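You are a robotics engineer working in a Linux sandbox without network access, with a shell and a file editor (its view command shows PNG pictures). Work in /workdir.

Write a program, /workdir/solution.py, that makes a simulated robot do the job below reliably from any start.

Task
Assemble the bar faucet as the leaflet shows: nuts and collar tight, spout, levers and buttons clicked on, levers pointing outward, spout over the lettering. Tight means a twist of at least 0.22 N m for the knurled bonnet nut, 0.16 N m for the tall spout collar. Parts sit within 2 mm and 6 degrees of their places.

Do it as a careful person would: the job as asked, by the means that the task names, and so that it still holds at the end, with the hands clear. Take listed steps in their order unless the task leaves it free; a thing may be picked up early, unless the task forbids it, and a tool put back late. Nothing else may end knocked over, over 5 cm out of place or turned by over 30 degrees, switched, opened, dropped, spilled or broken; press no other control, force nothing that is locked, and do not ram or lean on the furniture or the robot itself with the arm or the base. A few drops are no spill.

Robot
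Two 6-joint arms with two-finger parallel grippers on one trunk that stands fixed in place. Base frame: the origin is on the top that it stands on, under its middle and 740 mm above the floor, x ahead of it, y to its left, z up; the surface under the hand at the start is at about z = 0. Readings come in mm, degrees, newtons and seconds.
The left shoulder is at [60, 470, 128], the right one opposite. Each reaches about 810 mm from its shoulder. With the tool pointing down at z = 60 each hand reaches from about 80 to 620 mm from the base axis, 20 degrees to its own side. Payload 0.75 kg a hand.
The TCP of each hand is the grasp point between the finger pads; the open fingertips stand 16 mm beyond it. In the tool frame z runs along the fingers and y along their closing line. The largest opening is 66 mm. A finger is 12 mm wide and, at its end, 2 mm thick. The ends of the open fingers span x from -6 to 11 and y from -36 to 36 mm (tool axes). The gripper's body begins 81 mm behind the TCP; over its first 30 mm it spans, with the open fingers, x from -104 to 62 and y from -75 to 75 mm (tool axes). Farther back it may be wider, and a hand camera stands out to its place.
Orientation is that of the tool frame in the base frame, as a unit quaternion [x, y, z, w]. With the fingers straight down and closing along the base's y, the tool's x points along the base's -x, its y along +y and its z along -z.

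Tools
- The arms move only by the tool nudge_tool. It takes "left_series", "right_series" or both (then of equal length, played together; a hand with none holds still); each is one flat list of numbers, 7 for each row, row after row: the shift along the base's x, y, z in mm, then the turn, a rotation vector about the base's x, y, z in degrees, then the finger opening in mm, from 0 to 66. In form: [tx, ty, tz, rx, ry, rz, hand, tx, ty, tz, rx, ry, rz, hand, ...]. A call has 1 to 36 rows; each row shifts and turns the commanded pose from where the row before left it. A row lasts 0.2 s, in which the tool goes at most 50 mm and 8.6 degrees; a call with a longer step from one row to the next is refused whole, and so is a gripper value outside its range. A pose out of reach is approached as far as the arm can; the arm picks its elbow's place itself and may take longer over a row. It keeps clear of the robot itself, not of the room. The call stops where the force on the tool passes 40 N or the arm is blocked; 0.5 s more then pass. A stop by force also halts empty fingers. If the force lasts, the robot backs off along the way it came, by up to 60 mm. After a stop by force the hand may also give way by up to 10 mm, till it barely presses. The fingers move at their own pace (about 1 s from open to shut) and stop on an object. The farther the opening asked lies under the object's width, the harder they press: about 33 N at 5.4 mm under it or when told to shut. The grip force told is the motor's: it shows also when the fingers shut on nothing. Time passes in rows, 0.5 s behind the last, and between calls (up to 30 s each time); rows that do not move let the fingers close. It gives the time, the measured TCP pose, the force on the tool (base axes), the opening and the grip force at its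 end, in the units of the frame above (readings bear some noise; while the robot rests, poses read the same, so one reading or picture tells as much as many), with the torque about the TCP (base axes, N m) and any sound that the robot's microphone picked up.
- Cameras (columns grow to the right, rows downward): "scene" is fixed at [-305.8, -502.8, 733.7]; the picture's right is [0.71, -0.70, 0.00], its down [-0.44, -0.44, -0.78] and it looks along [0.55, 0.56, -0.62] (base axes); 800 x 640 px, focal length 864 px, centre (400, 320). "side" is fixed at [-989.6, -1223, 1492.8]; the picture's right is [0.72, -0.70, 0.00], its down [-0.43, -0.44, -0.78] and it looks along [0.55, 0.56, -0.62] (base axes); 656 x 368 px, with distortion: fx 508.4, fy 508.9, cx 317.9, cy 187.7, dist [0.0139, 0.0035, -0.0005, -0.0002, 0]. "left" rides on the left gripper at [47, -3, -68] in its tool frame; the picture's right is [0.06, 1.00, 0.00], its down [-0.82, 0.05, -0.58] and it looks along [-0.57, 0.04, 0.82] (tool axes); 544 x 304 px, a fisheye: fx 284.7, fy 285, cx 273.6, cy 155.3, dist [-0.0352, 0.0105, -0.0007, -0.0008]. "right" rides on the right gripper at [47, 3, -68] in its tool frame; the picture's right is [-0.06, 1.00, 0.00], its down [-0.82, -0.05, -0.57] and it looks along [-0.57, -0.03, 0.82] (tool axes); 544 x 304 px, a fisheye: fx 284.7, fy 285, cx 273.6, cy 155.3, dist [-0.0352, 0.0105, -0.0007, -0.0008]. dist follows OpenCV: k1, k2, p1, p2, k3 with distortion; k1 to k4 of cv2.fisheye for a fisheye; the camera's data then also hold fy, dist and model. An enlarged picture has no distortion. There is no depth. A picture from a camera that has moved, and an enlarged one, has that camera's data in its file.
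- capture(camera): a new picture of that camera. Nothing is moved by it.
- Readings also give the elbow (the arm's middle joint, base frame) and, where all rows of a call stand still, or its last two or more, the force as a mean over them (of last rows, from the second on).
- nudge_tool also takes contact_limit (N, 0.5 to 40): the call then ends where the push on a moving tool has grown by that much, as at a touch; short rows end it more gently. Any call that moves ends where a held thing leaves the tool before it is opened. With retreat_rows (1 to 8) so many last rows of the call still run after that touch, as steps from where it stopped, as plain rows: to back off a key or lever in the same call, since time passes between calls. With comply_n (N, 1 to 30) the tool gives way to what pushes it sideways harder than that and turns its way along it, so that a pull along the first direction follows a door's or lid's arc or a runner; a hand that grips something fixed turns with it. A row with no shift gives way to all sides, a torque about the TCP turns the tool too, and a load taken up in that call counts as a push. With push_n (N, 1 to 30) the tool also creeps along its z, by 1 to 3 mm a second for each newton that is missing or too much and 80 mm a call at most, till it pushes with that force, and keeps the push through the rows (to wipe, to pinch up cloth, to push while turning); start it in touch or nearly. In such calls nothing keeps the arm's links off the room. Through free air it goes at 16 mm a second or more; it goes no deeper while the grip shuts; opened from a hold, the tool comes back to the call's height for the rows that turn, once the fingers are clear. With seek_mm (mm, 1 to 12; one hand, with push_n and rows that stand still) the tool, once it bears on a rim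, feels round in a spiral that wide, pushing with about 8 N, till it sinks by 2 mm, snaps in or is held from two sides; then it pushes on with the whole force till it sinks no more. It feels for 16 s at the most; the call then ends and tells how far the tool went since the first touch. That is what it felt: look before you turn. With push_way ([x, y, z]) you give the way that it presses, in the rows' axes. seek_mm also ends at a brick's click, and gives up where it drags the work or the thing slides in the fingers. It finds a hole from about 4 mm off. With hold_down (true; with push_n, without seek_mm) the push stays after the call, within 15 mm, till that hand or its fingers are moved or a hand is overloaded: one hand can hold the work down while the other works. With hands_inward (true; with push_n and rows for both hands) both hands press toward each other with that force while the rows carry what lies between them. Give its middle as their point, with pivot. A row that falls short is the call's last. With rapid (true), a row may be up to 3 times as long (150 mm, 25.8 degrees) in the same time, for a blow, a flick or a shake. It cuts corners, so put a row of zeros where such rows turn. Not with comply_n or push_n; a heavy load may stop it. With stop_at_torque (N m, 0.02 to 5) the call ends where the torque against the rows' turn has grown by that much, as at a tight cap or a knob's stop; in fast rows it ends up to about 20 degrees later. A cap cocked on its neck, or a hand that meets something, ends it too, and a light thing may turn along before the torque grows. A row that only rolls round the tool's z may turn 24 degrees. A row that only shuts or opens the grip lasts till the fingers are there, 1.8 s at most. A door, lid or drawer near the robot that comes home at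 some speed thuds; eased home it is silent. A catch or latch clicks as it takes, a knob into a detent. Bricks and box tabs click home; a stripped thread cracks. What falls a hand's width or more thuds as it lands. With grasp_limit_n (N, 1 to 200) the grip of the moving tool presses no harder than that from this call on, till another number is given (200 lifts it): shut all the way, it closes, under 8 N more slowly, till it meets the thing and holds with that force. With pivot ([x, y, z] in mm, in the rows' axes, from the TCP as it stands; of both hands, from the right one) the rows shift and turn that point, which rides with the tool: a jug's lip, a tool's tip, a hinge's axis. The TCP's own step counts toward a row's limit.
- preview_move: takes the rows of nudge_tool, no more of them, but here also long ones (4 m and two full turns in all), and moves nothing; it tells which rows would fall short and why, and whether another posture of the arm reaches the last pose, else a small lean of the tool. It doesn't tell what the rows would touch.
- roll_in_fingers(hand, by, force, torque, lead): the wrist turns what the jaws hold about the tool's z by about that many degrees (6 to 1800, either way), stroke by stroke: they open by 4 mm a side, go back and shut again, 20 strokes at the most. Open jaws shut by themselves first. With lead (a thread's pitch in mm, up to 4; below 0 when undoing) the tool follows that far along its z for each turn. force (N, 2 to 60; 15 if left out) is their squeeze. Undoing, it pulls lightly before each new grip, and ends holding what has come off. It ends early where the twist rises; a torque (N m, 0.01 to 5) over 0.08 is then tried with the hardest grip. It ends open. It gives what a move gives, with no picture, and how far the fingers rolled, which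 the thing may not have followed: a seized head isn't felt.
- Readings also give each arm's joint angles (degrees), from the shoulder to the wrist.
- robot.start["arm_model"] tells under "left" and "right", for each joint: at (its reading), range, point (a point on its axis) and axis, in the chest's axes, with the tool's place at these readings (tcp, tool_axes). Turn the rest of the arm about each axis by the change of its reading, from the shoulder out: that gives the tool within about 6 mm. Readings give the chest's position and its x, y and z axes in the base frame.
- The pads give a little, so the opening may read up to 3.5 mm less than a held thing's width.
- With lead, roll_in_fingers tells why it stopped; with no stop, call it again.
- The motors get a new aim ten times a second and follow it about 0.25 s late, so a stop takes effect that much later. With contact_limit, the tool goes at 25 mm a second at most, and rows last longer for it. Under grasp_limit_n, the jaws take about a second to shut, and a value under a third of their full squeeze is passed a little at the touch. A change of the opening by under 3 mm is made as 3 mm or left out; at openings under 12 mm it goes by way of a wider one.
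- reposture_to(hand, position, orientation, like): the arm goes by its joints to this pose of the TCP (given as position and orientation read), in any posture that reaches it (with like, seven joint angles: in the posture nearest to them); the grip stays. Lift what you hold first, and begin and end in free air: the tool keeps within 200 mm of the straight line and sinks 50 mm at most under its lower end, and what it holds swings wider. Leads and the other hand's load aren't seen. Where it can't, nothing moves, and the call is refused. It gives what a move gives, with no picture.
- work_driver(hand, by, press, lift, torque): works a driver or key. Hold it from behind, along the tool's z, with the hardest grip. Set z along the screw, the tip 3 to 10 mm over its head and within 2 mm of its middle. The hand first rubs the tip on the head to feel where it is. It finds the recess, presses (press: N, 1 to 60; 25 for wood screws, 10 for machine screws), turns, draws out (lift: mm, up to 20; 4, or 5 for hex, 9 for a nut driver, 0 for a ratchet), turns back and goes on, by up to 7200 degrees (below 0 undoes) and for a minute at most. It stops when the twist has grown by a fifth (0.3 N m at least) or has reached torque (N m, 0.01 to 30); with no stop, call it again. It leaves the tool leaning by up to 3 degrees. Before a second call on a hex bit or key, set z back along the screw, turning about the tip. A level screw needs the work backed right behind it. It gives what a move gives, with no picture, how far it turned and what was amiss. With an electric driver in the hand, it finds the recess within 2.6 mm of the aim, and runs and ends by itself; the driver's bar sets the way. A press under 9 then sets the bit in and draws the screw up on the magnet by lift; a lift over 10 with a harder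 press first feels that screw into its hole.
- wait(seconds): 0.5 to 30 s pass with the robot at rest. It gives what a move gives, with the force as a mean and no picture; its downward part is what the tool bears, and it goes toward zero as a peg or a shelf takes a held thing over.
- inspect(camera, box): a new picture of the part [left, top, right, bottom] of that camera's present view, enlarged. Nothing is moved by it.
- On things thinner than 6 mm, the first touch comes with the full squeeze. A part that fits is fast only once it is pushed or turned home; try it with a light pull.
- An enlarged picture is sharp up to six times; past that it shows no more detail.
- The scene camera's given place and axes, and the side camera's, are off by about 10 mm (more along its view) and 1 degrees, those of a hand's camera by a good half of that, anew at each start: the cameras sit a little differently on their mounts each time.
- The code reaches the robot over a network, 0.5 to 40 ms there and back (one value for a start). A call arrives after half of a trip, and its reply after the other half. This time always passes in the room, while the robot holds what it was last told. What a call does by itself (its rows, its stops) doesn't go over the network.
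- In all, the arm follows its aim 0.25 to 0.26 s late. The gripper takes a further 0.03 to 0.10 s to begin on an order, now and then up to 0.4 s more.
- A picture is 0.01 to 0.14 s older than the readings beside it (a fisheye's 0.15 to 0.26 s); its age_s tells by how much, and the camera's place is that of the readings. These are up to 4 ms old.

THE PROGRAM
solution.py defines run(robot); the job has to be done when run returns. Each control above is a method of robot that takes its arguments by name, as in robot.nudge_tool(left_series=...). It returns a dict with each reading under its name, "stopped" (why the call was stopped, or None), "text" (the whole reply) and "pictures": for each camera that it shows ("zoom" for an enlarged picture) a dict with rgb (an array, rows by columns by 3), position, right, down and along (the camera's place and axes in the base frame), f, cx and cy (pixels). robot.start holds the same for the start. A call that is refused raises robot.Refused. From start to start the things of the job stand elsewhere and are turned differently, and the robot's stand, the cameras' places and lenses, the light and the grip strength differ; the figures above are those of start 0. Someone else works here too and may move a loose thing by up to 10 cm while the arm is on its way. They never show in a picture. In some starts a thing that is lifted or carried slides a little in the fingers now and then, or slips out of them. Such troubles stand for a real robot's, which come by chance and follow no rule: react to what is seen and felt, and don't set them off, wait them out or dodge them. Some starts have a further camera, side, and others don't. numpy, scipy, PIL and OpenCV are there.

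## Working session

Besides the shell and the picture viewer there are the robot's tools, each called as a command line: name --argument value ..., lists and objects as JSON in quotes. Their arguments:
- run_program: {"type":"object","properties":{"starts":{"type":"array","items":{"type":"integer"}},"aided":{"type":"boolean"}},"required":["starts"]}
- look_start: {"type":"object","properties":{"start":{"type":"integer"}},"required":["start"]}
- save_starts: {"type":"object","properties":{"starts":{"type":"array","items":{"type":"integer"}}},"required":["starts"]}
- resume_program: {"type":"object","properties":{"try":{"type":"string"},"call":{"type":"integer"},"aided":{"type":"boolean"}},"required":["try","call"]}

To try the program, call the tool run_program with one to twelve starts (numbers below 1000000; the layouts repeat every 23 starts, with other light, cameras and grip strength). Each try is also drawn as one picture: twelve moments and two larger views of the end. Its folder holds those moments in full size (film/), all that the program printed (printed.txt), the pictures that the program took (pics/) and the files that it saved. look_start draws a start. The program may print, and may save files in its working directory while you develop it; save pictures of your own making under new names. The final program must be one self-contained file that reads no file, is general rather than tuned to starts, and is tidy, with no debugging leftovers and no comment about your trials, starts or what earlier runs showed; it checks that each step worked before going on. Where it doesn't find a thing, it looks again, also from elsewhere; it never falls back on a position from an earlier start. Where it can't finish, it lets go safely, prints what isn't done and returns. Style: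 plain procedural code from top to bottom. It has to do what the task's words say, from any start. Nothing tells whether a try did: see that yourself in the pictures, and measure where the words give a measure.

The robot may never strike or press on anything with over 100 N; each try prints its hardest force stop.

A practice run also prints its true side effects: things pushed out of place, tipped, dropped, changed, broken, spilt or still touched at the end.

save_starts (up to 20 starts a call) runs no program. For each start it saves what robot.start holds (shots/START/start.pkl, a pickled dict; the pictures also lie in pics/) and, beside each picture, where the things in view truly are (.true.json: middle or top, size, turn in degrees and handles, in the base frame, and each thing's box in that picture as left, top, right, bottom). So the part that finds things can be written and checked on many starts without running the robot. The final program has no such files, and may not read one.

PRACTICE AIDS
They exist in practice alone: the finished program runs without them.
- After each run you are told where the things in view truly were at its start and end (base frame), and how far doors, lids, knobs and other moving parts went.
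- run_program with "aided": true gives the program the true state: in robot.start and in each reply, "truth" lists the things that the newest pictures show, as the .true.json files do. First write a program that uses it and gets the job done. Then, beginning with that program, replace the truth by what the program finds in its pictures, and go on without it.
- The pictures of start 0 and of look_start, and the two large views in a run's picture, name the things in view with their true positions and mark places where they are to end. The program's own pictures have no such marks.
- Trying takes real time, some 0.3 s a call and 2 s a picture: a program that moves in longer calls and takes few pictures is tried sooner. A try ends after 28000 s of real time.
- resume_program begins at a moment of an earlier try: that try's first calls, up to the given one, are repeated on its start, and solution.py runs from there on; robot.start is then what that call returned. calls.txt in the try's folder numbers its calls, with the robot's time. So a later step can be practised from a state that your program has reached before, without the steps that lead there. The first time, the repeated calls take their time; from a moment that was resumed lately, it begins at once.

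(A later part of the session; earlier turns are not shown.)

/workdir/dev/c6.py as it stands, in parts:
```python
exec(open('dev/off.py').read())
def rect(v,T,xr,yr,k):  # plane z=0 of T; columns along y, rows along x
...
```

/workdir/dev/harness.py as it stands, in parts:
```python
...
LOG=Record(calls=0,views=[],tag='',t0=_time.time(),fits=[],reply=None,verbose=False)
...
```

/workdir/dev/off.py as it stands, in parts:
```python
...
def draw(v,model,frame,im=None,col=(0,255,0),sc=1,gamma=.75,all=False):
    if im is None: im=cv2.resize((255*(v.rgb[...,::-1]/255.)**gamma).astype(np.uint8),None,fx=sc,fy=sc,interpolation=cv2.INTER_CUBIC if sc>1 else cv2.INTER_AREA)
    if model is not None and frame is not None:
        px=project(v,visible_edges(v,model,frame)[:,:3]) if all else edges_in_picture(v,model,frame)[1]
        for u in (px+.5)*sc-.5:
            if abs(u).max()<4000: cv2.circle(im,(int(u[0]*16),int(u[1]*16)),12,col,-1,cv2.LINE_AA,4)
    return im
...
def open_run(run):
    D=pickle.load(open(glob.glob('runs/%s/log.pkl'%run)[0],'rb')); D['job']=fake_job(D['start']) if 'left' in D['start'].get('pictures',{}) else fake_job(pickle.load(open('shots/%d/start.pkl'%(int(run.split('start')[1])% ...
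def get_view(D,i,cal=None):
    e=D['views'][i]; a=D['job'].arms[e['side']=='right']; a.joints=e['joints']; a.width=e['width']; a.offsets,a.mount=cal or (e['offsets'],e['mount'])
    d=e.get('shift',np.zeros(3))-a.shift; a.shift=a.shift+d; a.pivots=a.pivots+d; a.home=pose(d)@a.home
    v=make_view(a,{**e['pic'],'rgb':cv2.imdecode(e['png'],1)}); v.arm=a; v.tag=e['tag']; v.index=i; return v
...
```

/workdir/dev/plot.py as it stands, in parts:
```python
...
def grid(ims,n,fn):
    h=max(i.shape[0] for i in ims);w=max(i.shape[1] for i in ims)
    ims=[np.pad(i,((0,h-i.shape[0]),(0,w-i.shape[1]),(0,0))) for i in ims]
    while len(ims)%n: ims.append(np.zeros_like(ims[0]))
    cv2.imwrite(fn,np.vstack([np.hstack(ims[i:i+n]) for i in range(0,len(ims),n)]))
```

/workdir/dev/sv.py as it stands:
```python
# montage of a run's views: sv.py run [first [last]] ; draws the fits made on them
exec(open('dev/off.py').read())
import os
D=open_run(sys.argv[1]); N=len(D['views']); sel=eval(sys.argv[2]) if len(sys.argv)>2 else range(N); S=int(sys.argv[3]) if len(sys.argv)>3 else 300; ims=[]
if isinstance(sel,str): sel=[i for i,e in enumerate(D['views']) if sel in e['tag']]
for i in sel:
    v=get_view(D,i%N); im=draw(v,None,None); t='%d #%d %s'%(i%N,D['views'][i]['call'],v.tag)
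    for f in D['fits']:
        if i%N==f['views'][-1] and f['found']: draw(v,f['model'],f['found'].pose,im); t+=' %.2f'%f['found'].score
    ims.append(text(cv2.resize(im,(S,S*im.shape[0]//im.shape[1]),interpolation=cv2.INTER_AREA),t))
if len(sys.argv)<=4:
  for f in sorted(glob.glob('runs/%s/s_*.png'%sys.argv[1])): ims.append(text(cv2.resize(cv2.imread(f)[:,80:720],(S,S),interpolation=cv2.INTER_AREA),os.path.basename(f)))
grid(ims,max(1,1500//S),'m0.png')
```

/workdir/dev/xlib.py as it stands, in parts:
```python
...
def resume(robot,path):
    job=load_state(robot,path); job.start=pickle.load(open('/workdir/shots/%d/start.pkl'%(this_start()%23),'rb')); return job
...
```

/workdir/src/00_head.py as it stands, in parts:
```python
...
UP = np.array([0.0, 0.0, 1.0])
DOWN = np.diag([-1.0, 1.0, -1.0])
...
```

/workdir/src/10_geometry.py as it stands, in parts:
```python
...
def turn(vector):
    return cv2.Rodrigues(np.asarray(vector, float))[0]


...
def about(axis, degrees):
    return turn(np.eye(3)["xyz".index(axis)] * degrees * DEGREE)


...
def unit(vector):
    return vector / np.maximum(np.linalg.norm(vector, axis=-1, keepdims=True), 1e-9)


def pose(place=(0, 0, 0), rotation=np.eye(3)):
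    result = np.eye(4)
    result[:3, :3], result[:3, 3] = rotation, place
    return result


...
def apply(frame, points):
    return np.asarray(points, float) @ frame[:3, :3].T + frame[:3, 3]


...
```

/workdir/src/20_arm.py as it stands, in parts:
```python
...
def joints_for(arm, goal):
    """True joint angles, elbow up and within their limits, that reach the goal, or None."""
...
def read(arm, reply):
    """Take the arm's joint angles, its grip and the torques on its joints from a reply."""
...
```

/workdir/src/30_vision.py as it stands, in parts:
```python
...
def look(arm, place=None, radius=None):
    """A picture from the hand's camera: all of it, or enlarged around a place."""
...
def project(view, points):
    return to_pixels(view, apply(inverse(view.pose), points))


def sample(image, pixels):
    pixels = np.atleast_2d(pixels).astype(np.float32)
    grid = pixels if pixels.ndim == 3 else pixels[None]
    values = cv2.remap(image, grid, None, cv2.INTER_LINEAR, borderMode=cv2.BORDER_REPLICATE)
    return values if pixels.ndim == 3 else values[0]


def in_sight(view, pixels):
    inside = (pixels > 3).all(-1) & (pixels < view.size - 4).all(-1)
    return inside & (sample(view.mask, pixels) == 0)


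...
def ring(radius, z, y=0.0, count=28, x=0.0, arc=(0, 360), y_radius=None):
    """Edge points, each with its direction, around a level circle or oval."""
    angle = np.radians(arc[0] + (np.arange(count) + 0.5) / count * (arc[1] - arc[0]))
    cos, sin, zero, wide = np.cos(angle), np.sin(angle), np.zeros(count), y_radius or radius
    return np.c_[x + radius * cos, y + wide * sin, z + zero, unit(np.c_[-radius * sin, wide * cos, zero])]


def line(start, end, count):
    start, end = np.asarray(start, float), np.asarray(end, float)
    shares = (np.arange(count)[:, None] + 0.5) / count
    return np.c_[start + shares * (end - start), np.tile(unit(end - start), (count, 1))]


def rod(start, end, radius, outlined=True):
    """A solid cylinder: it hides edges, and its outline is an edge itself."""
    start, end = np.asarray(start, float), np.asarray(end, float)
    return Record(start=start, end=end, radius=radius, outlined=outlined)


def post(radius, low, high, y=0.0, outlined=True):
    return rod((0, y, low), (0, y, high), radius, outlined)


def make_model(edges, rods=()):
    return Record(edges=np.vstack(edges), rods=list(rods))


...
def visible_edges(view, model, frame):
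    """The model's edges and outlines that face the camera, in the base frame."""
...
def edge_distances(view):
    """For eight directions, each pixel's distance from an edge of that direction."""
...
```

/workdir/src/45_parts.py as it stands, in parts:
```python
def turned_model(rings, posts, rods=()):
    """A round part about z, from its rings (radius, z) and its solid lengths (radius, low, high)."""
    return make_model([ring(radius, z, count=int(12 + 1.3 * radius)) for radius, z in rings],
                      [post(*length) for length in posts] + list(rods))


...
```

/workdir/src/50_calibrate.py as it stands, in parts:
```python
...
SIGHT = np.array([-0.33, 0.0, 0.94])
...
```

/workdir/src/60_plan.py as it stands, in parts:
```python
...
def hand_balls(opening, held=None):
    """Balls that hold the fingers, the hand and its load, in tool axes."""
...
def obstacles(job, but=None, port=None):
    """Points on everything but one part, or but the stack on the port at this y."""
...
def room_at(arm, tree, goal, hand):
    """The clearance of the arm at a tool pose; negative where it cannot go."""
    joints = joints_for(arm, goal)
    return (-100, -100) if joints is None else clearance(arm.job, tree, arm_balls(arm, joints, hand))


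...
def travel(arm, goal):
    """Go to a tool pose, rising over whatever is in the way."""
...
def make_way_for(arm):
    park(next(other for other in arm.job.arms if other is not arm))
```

View /workdir/m1.png

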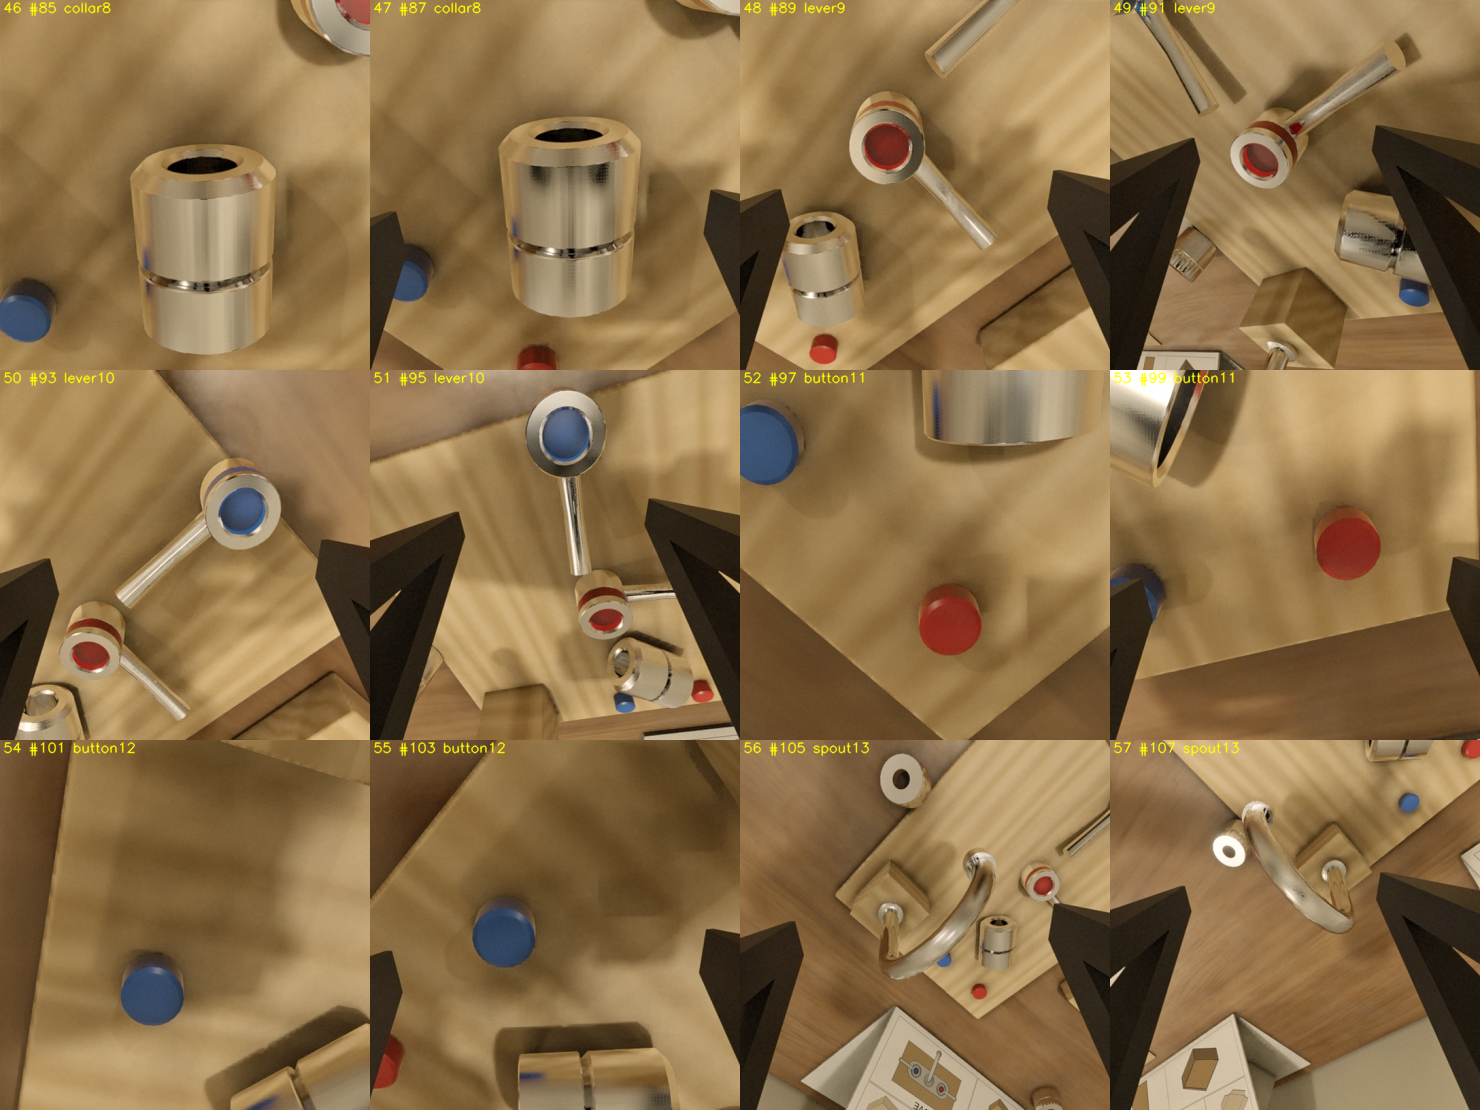

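```bash
cd /workdir; head -5 runs/021_start0/printed.txt | cut -c1-200; cat > dev/x6.py <<'E'
def experiment(robot):
    job=resume(robot,'021_start0/state_cal.pkl'); a=job.arms[1]; make_way_for(a)
    tree=obstacles(job); hand=hand_balls(66)
    for kind,dist,rad,dz in(('spout',230,95,65),('collar',130,40,0),('lever',150,62,0)):
        p=[q for q in job.loose if q.kind==kind][0]; c=p.pose[:3,3]+[0,0,dz]
        if kind=='spout': c=apply(p.pose,(-42,0,dz))
        if kind=='lever': c=apply(p.pose,(22,0,0))
        LOG.tag=kind; n=0
        for az in range(0,360,45):
            best=None
            for el in(25,35,45,55,65):
                d=about('z',az)@about('y',el)@[1,0,0]   # line of sight, downward by el
                for roll in(0,180,90,-90):
                    R=about('z',az)@about('y',el-90)@about('z',roll)@DOWN
                    R=R@turn(np.cross(SIGHT,UP)/np.linalg.norm(np.cross(SIGHT,UP))*np.arccos(unit(SIGHT)[2]))
                    g=pose(c-R@(a.mount[:3,3]+dist*SIGHT),R)
                    if min(room_at(a,tree,g,hand))>20 and best is None and abs(joints_for(a,g)[3])<1.6: best=g,el,roll
            if best:
                print(kind,az,best[1:]); travel(a,best[0]); look(a,c,rad)
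E
./mk "dev/xlib.py dev/x6.py"
```

```text
shifts [array([-4.19,  4.5 ,  0.  ]), array([-7.73, -4.46,  0.  ])]
STATE cal call 48
the cover at the middle port left in hand [ 1.97 -0.24  9.69] [ 0.01  0.   -1.  ]
   65 hover part [ 0.4  0.1 13.2] tilt 0.6 w 49.1 tq [-0.5 -1.8  0.3  0.1 -0.3 -0. ] Fz -0.3
   70  part [  0.2  -0.2 -27.9] tilt 0.1 w 49.1 tq [-0.1 -3.5 -2.8 -0.   0.5 -0. ] Fz 9.6
```

resume_program --try "021_start0" --call 48

```text
start 0: the program ran to its end; ended at 162 s after 40 calls; force stops 0; side effects: none; picture: runs/022_start0/film.png
truly, at the start (base frame, mm): brass tap body middle [248.0, 7.0, 36.0], turned -88.0 degrees; chrome deck cover middle [385.0, 316.0, 18.0], turned 154.0 degrees; seat seal middle [196.0, 168.0, 15.0], turned 162.0 degrees; seat seal middle [324.0, 412.0, 5.0], turned 70.0 degrees; seat seal middle [429.0, 202.0, 5.0], turned 35.0 degrees; valve cartridge middle [263.0, 320.0, 33.0], turned -92.0 degrees; valve cartridge middle [151.0, -26.0, 23.0], turned 173.0 degrees; knurled bonnet nut middle [394.0, 91.0, 16.0], turned -113.0 degrees; knurled bonnet nut middle [290.0, -369.0, 21.0], turned 11.0 degrees; tall spout collar middle [325.0, -207.0, 28.0], turned 54.0 degrees; red banded lever middle [260.0, -202.0, 24.0], turned -90.0 degrees; blue banded lever middle [193.0, -230.0, 24.0], turned -5.0 degrees; index button middle [380.0, -165.0, 16.0], turned -90.0 degrees; index button middle [380.0, -225.0, 16.0], turned -90.0 degrees; gooseneck spout middle [325.0, -310.0, 100.0], turned -90.0 degrees; spout parts board middle [285.0, -240.0, 27.0], turned -90.0 degrees
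truly, at the end (base frame, mm): brass tap body middle [248.0, 7.0, 36.0], turned -88.0 degrees; chrome deck cover middle [385.0, 316.0, 18.0], turned 154.0 degrees; seat seal middle [196.0, 168.0, 15.0], turned 162.0 degrees; seat seal middle [324.0, 412.0, 5.0], turned 70.0 degrees; seat seal middle [429.0, 202.0, 5.0], turned 35.0 degrees; valve cartridge middle [263.0, 320.0, 33.0], turned -92.0 degrees; valve cartridge middle [151.0, -26.0, 23.0], turned 173.0 degrees; knurled bonnet nut middle [394.0, 91.0, 16.0], turned -113.0 degrees; knurled bonnet nut middle [290.0, -369.0, 21.0], turned 11.0 degrees; tall spout collar middle [325.0, -207.0, 28.0], turned 54.0 degrees; red banded lever middle [260.0, -202.0, 24.0], turned -90.0 degrees; blue banded lever middle [193.0, -230.0, 24.0], turned -5.0 degrees; index button middle [380.0, -165.0, 16.0], turned -90.0 degrees; index button middle [380.0, -225.0, 16.0], turned -90.0 degrees; gooseneck spout middle [325.0, -310.0, 100.0], turned -90.0 degrees; spout parts board middle [285.0, -240.0, 27.0], turned -90.0 degrees
spout 0 (25, 180)
spout 45 (25, 0)
spout 90 (45, 0)
spout 135 (25, 0)
spout 180 (55, 0)
spout 225 (55, 0)
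spout 270 (35, 0)
spout 315 (25, 0)
collar 45 (65, 0)
collar 225 (55, -90)
collar 315 (55, 90)
lever 0 (35, 0)
lever 45 (65, 0)
lever 90 (65, 0)
lever 135 (55, 0)
lever 180 (65, 0)
lever 225 (55, -90)
lever 270 (35, 0)
lever 315 (25, 0)
calls 88 real 90 cpu 4
```

```bash
cd /workdir; python dev/sv.py 022_start0 "range(19)" 300 x
```

```text
(no output)
```

View /workdir/m0.png

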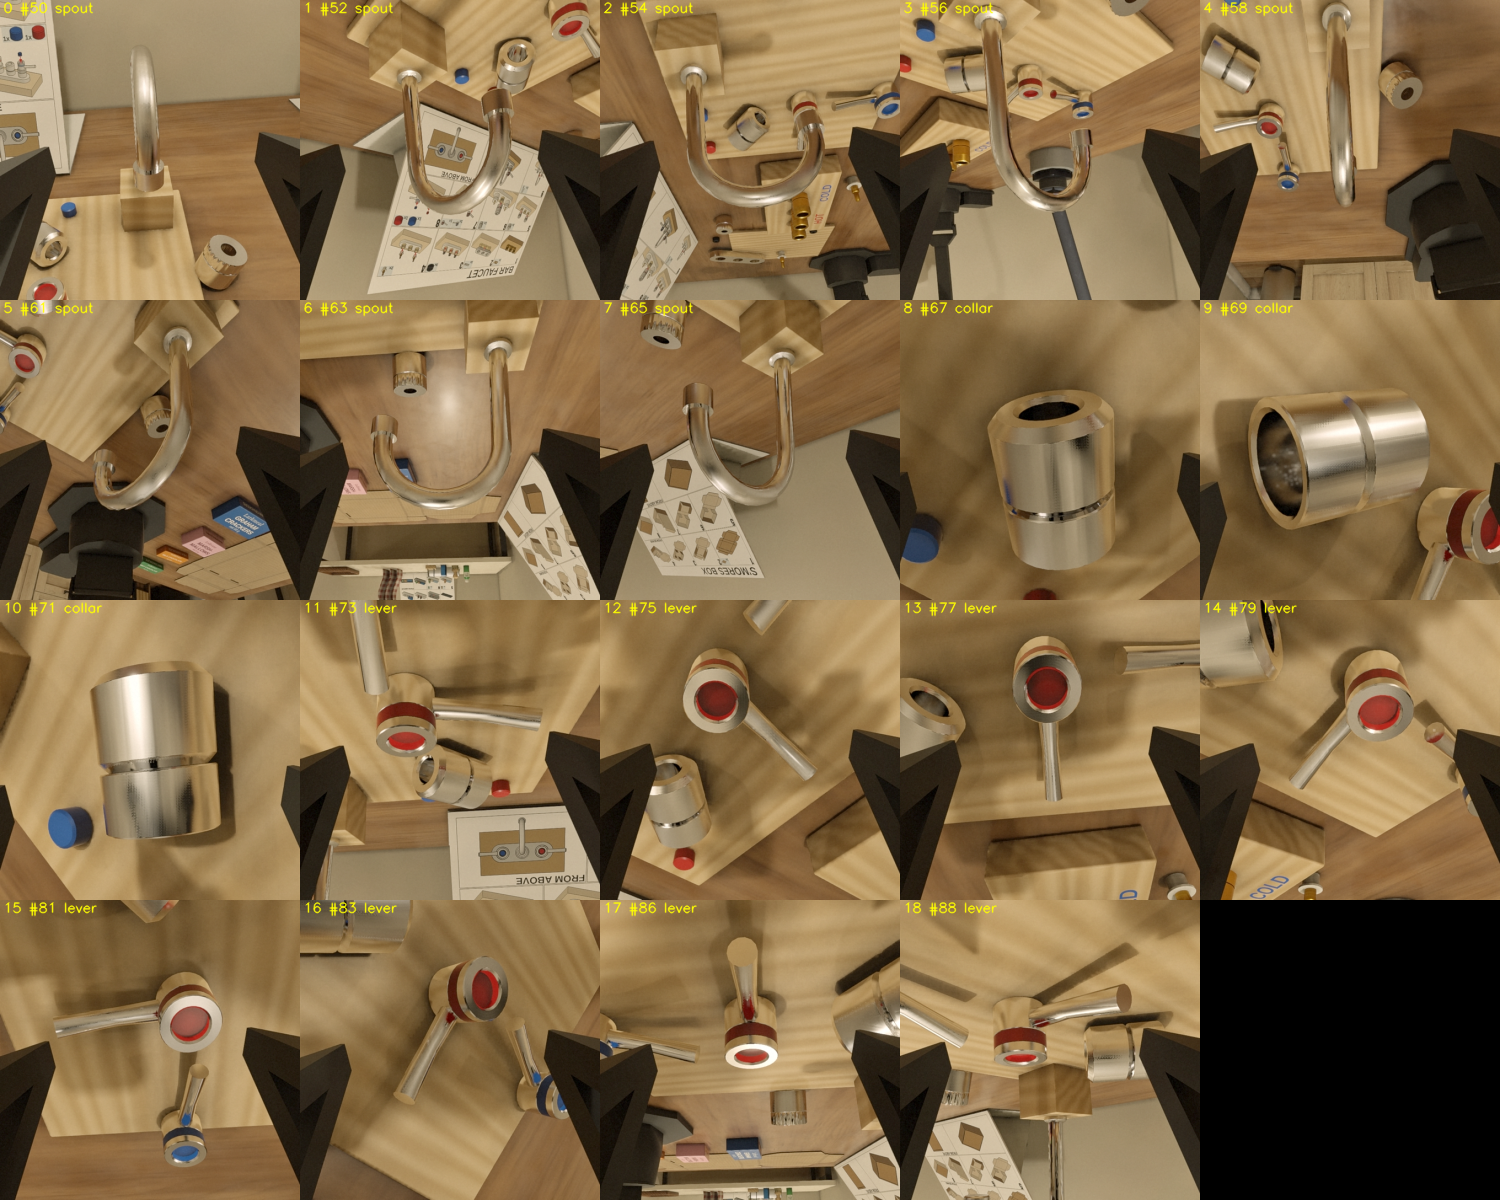

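```bash
cd /workdir; cat > dev/pf.py <<'E'
exec(open('dev/off.py').read())
from scipy.optimize import minimize
from scipy.ndimage import map_coordinates
def soft(v,model,frame,slack):
    e=visible_edges(v,model,frame); px=project(v,e[:,:3]); ok=in_sight(v,px); e=e[ok]; px=px[ok]
    n=unit((project(v,e[:,:3]+.01*e[:,3:])-px)[:,::-1]*[1,-1]); d=np.round(np.arctan2(n[:,1],n[:,0])*8/np.pi).astype(int)%8
    return 1/(1+(map_coordinates(edge_distances(v),[d,px[:,1],px[:,0]],order=1,mode='nearest')/slack)**2)
def pfit(views,build,p0,sd,slacks=(8,5,3,2,1.5),n=14,pop=24):
    p=np.array(p0,float); sd=np.array(sd,float); rng=np.random.default_rng(1)
    def f(q,s): m,F=build(q); return np.concatenate([soft(v,m,F,s) for v in views]).mean()
    for s in slacks:
        for it in range(n):
            for k in range(len(p)):
                if sd[k]==0: continue
                h=sd[k]*s/8*.7**(it%3); b=f(p,s); e=np.eye(len(p))[k]*h; u,w=f(p+e,s),f(p-e,s)
                if max(u,w)>b: p=p+(e if u>w else -e)
        print(s,'%.3f'%f(p,s),p.round(2),flush=True)
    return p
def plane(v,o,a,b,ra,rb,st):
    A,B=np.meshgrid(np.arange(*ra,st),np.arange(*rb,st)[::-1]); P=np.array(o)+A[...,None]*np.array(a)+B[...,None]*np.array(b)
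    im=sample(v.rgb,project(v,P))[...,::-1].copy()
    for x in range(int(np.ceil(ra[0]/10))*10,ra[1],10): cv2.line(im,(int((x-ra[0])/st),0),(int((x-ra[0])/st),im.shape[0]),(0,255,0) if x%50==0 else (90,140,90),1)
    for y in range(int(np.ceil(rb[0]/10))*10,rb[1],10): cv2.line(im,(0,int((rb[1]-y)/st)),(im.shape[1],int((rb[1]-y)/st)),(0,255,0) if y%50==0 else (90,140,90),1)
    return im
E
cat > dev/d1.py <<'E'
exec(open('dev/pf.py').read())
D=open_run('022_start0'); V=[get_view(D,i) for i in range(19)]
grid([plane(V[i],(0,-310,0),(1,0,0),(0,0,1),(250,400),(30,210),.31) for i in(1,2,3,5,6,7)],3,'m0.png')
E
python dev/d1.py
```

```text
(no output)
```

View /workdir/m0.png

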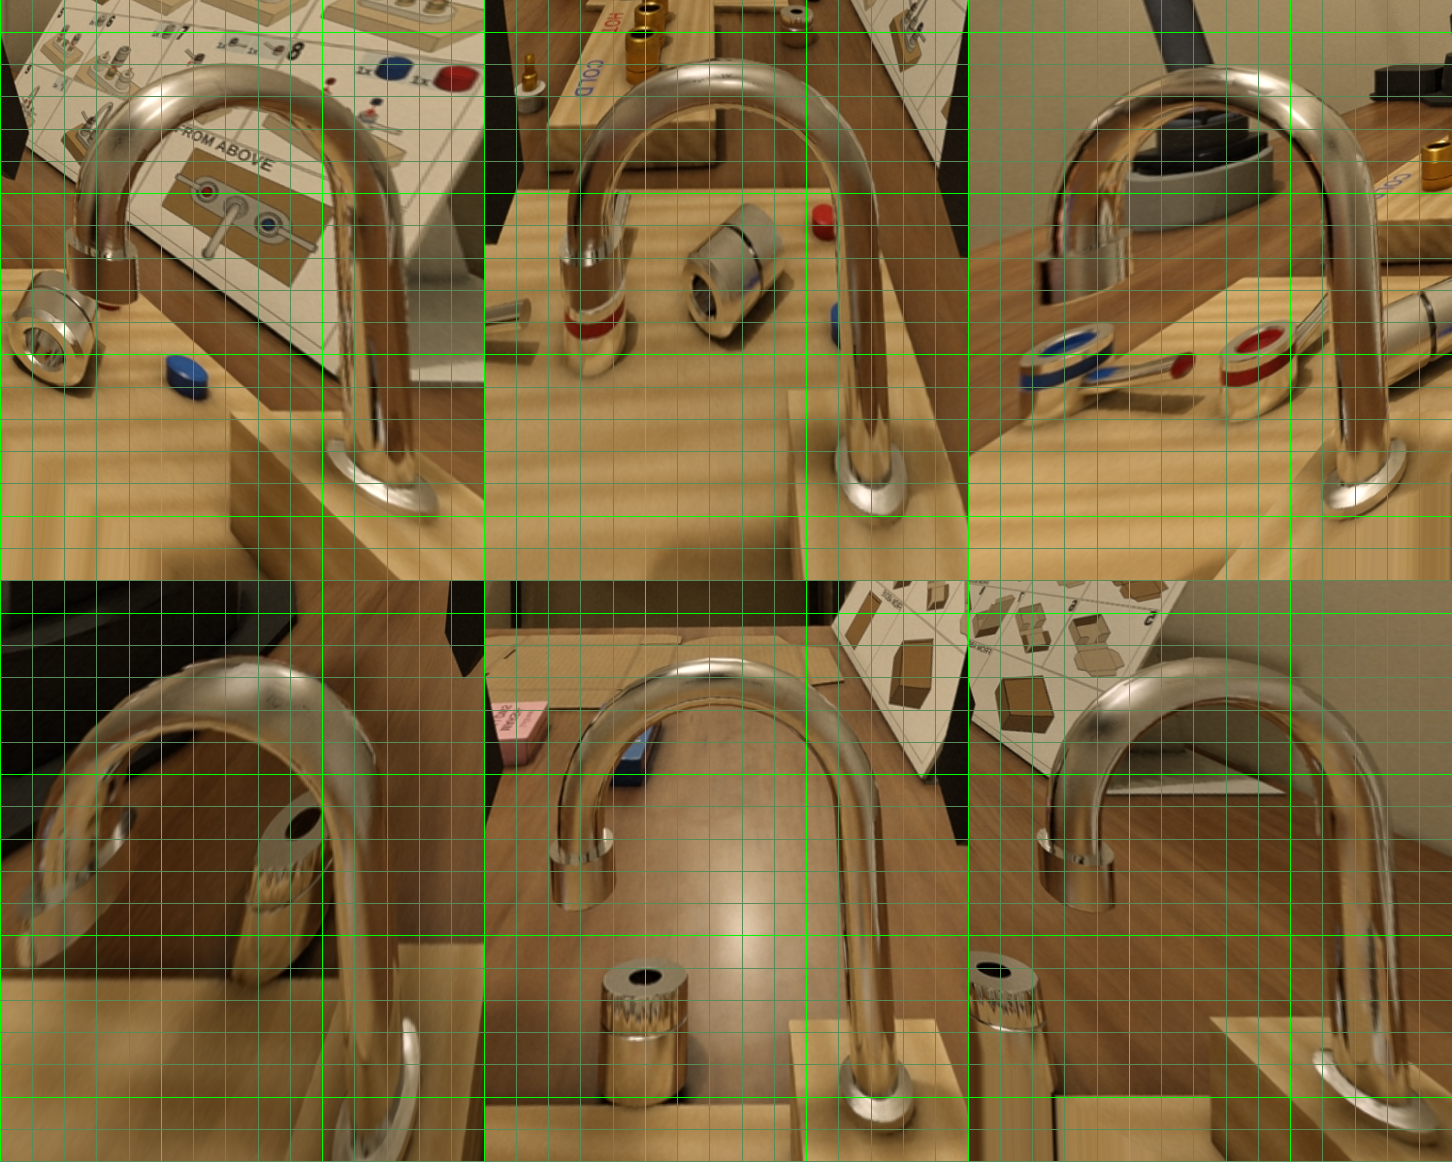

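```bash
cd /workdir; cat > dev/d2.py <<'E'
exec(open('dev/pf.py').read())
D=open_run('022_start0'); V=[get_view(D,i) for i in range(19)]
def spout(p):
    x,y,z,rx,ry,rz,r,R,H,a0,a1,ar,fr,fh,fr2,fh2=p
    bend=[(0,0,fh2)]+[(R*(np.cos(a)-1),0,H+R*np.sin(a)) for a in np.linspace(0,np.pi,13)]+[(-2*R,0,a1)]
    return make_model([ring(fr,0),ring(fr,fh),ring(fr2,fh2),ring(ar,a1,x=-2*R),ring(ar,a0,x=-2*R)],[rod(s,e,r) for s,e in zip(bend,bend[1:])]+[rod((-2*R,0,a0),(-2*R,0,a1),ar),post(fr,0,fh,outlined=False)]),pose((x,y,z),turn(np.radians([rx,ry,rz])))
def lever(p):
    x,y,z,rz,r0,r1,r2,x0,x1,x2,z0,z1,z2=p
    return make_model([turned_model([(8.1,12.8),(9.25,14),(13.5,14),(14,3),(14,-13.5)],[]).edges],[post(14,-13.5,13.3),rod((x0,0,z0),(x1,0,z1),r0),rod((x1,0,z1),(x2,0,z2),r1)]),pose((x,y,z),about('z',rz))
def collar(p):
    x,y,z,rz,rb,rt,R,zc,g0,g1,zb,ri=p
    return turned_model([(rb,22),(rt,22),(R,zc),(R,g1),(R,g0),(R,zb),(ri,-22)],[(R,-22,zc),(rt,zc,22,0,False)]),pose((x,y,z),about('z',rz)@about('y',90))
w=sys.argv[1]
if w=='s': vs=V[:8]; b=spout; p=pfit(vs,b,[370.5,-310,56,0,-3,0,7,42.5,88,67,79,9.5,11,3,9,5],[1,1,1,.5,.5,1,.4,.6,1,1,1,.4,.5,.7,.5,.7],(5,3,2,1.5),4)
if w=='l': vs=V[11:]; b=lever; p=pfit(vs,b,[260,-226.5,24,90,4.5,4.5,0,13,35,63,-3,-1,5],[1,1,1,2,.5,.5,0,0,5,2,2,2,2],(8,5,3,2,1.5),6)
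if w=='c': vs=V[8:11]; b=collar; p=pfit(vs,b,[325,-207,27.5,float(sys.argv[2]),8.5,14.5,17.5,19,-4,-1,-21.5,15],[1,1,1,2,.5,.5,.3,1,1,1,.5,.5],(12,8,5,3,2,1.5),8)
grid([draw(v,*b(p),sc=.68) for v in vs],4,'m_%s.png'%w)
E
(python dev/d2.py s; python dev/d2.py c 226) > /tmp/a.txt & python dev/d2.py l; wait; cat /tmp/a.txt; python -c "
import cv2,numpy as np
I=[cv2.imread('m_%s.png'%k) for k in 'slc']; W=max(i.shape[1] for i in I)
cv2.imwrite('m0.png',np.vstack([np.pad(i,((0,0),(0,W-i.shape[1]),(0,0))) for i in I]))"; rm m_?.png
```

```text
8 0.964 [ 259.79 -223.8    24.3    90.      4.35    4.24    0.     13.     31.5    61.56   -5.38   -1.      7.  ]
5 0.927 [ 259.48 -223.8    24.3    90.      4.5     4.31    0.     13.     29.97   62.17   -4.77   -1.      7.  ]
3 0.848 [ 259.48 -223.8    24.3    89.84    4.63    4.31    0.     13.     29.97   62.54   -4.54   -1.      7.  ]
2 0.755 [ 259.48 -223.8    24.3    89.6     4.7     4.37    0.     13.     29.97   62.54   -4.3    -1.      7.  ]
1.5 0.677 [ 259.48 -223.8    24.3    89.6     4.63    4.37    0.     13.     29.51   62.36   -3.92   -1.26    7.  ]
5 0.884 [ 370.81 -308.01   54.63   -0.68   -3.31    0.31    6.2    42.31   87.56   66.38   80.37    8.7    10.63    2.48    8.32    4.56]
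3 0.803 [ 371.18 -307.19   54.26   -0.46   -3.5     0.31    6.05   42.53   87.56   67.01   80.93    8.7    10.67    2.22    7.72    4.64]
2 0.704 [ 371.18 -307.01   54.26   -0.46   -3.5     0.48    6.     42.43   87.56   66.72   80.73    8.63   10.76    2.13    7.51    4.68]
1.5 0.621 [ 371.18 -307.01   54.26   -0.46   -3.5     0.48    6.     42.48   87.47   66.72   80.73    8.63   10.76    2.13    7.48    4.78]
12 0.950 [ 325.45 -203.71   28.52  229.      5.58   14.36   16.83   19.     -4.     -4.28  -22.25   14.84]
8 0.929 [ 325.45 -203.22   29.01  229.      4.73   14.6    16.98   19.     -4.     -3.8   -22.     14.84]
5 0.895 [ 325.14 -202.92   28.57  229.      4.95   14.67   17.39   19.13   -4.     -3.8   -21.85   15.06]
3 0.819 [ 325.14 -203.1    28.57  228.84    4.99   14.72   17.39   19.13   -4.18   -4.06  -21.94   15.1 ]
2 0.738 [ 325.14 -203.1    28.57  228.84    4.99   14.72   17.37   19.13   -4.18   -4.18  -22.01   15.16]
1.5 0.673 [ 325.14 -203.1    28.57  228.84    4.99   14.72   17.34   19.13   -4.18   -4.18  -22.01   15.12]
```

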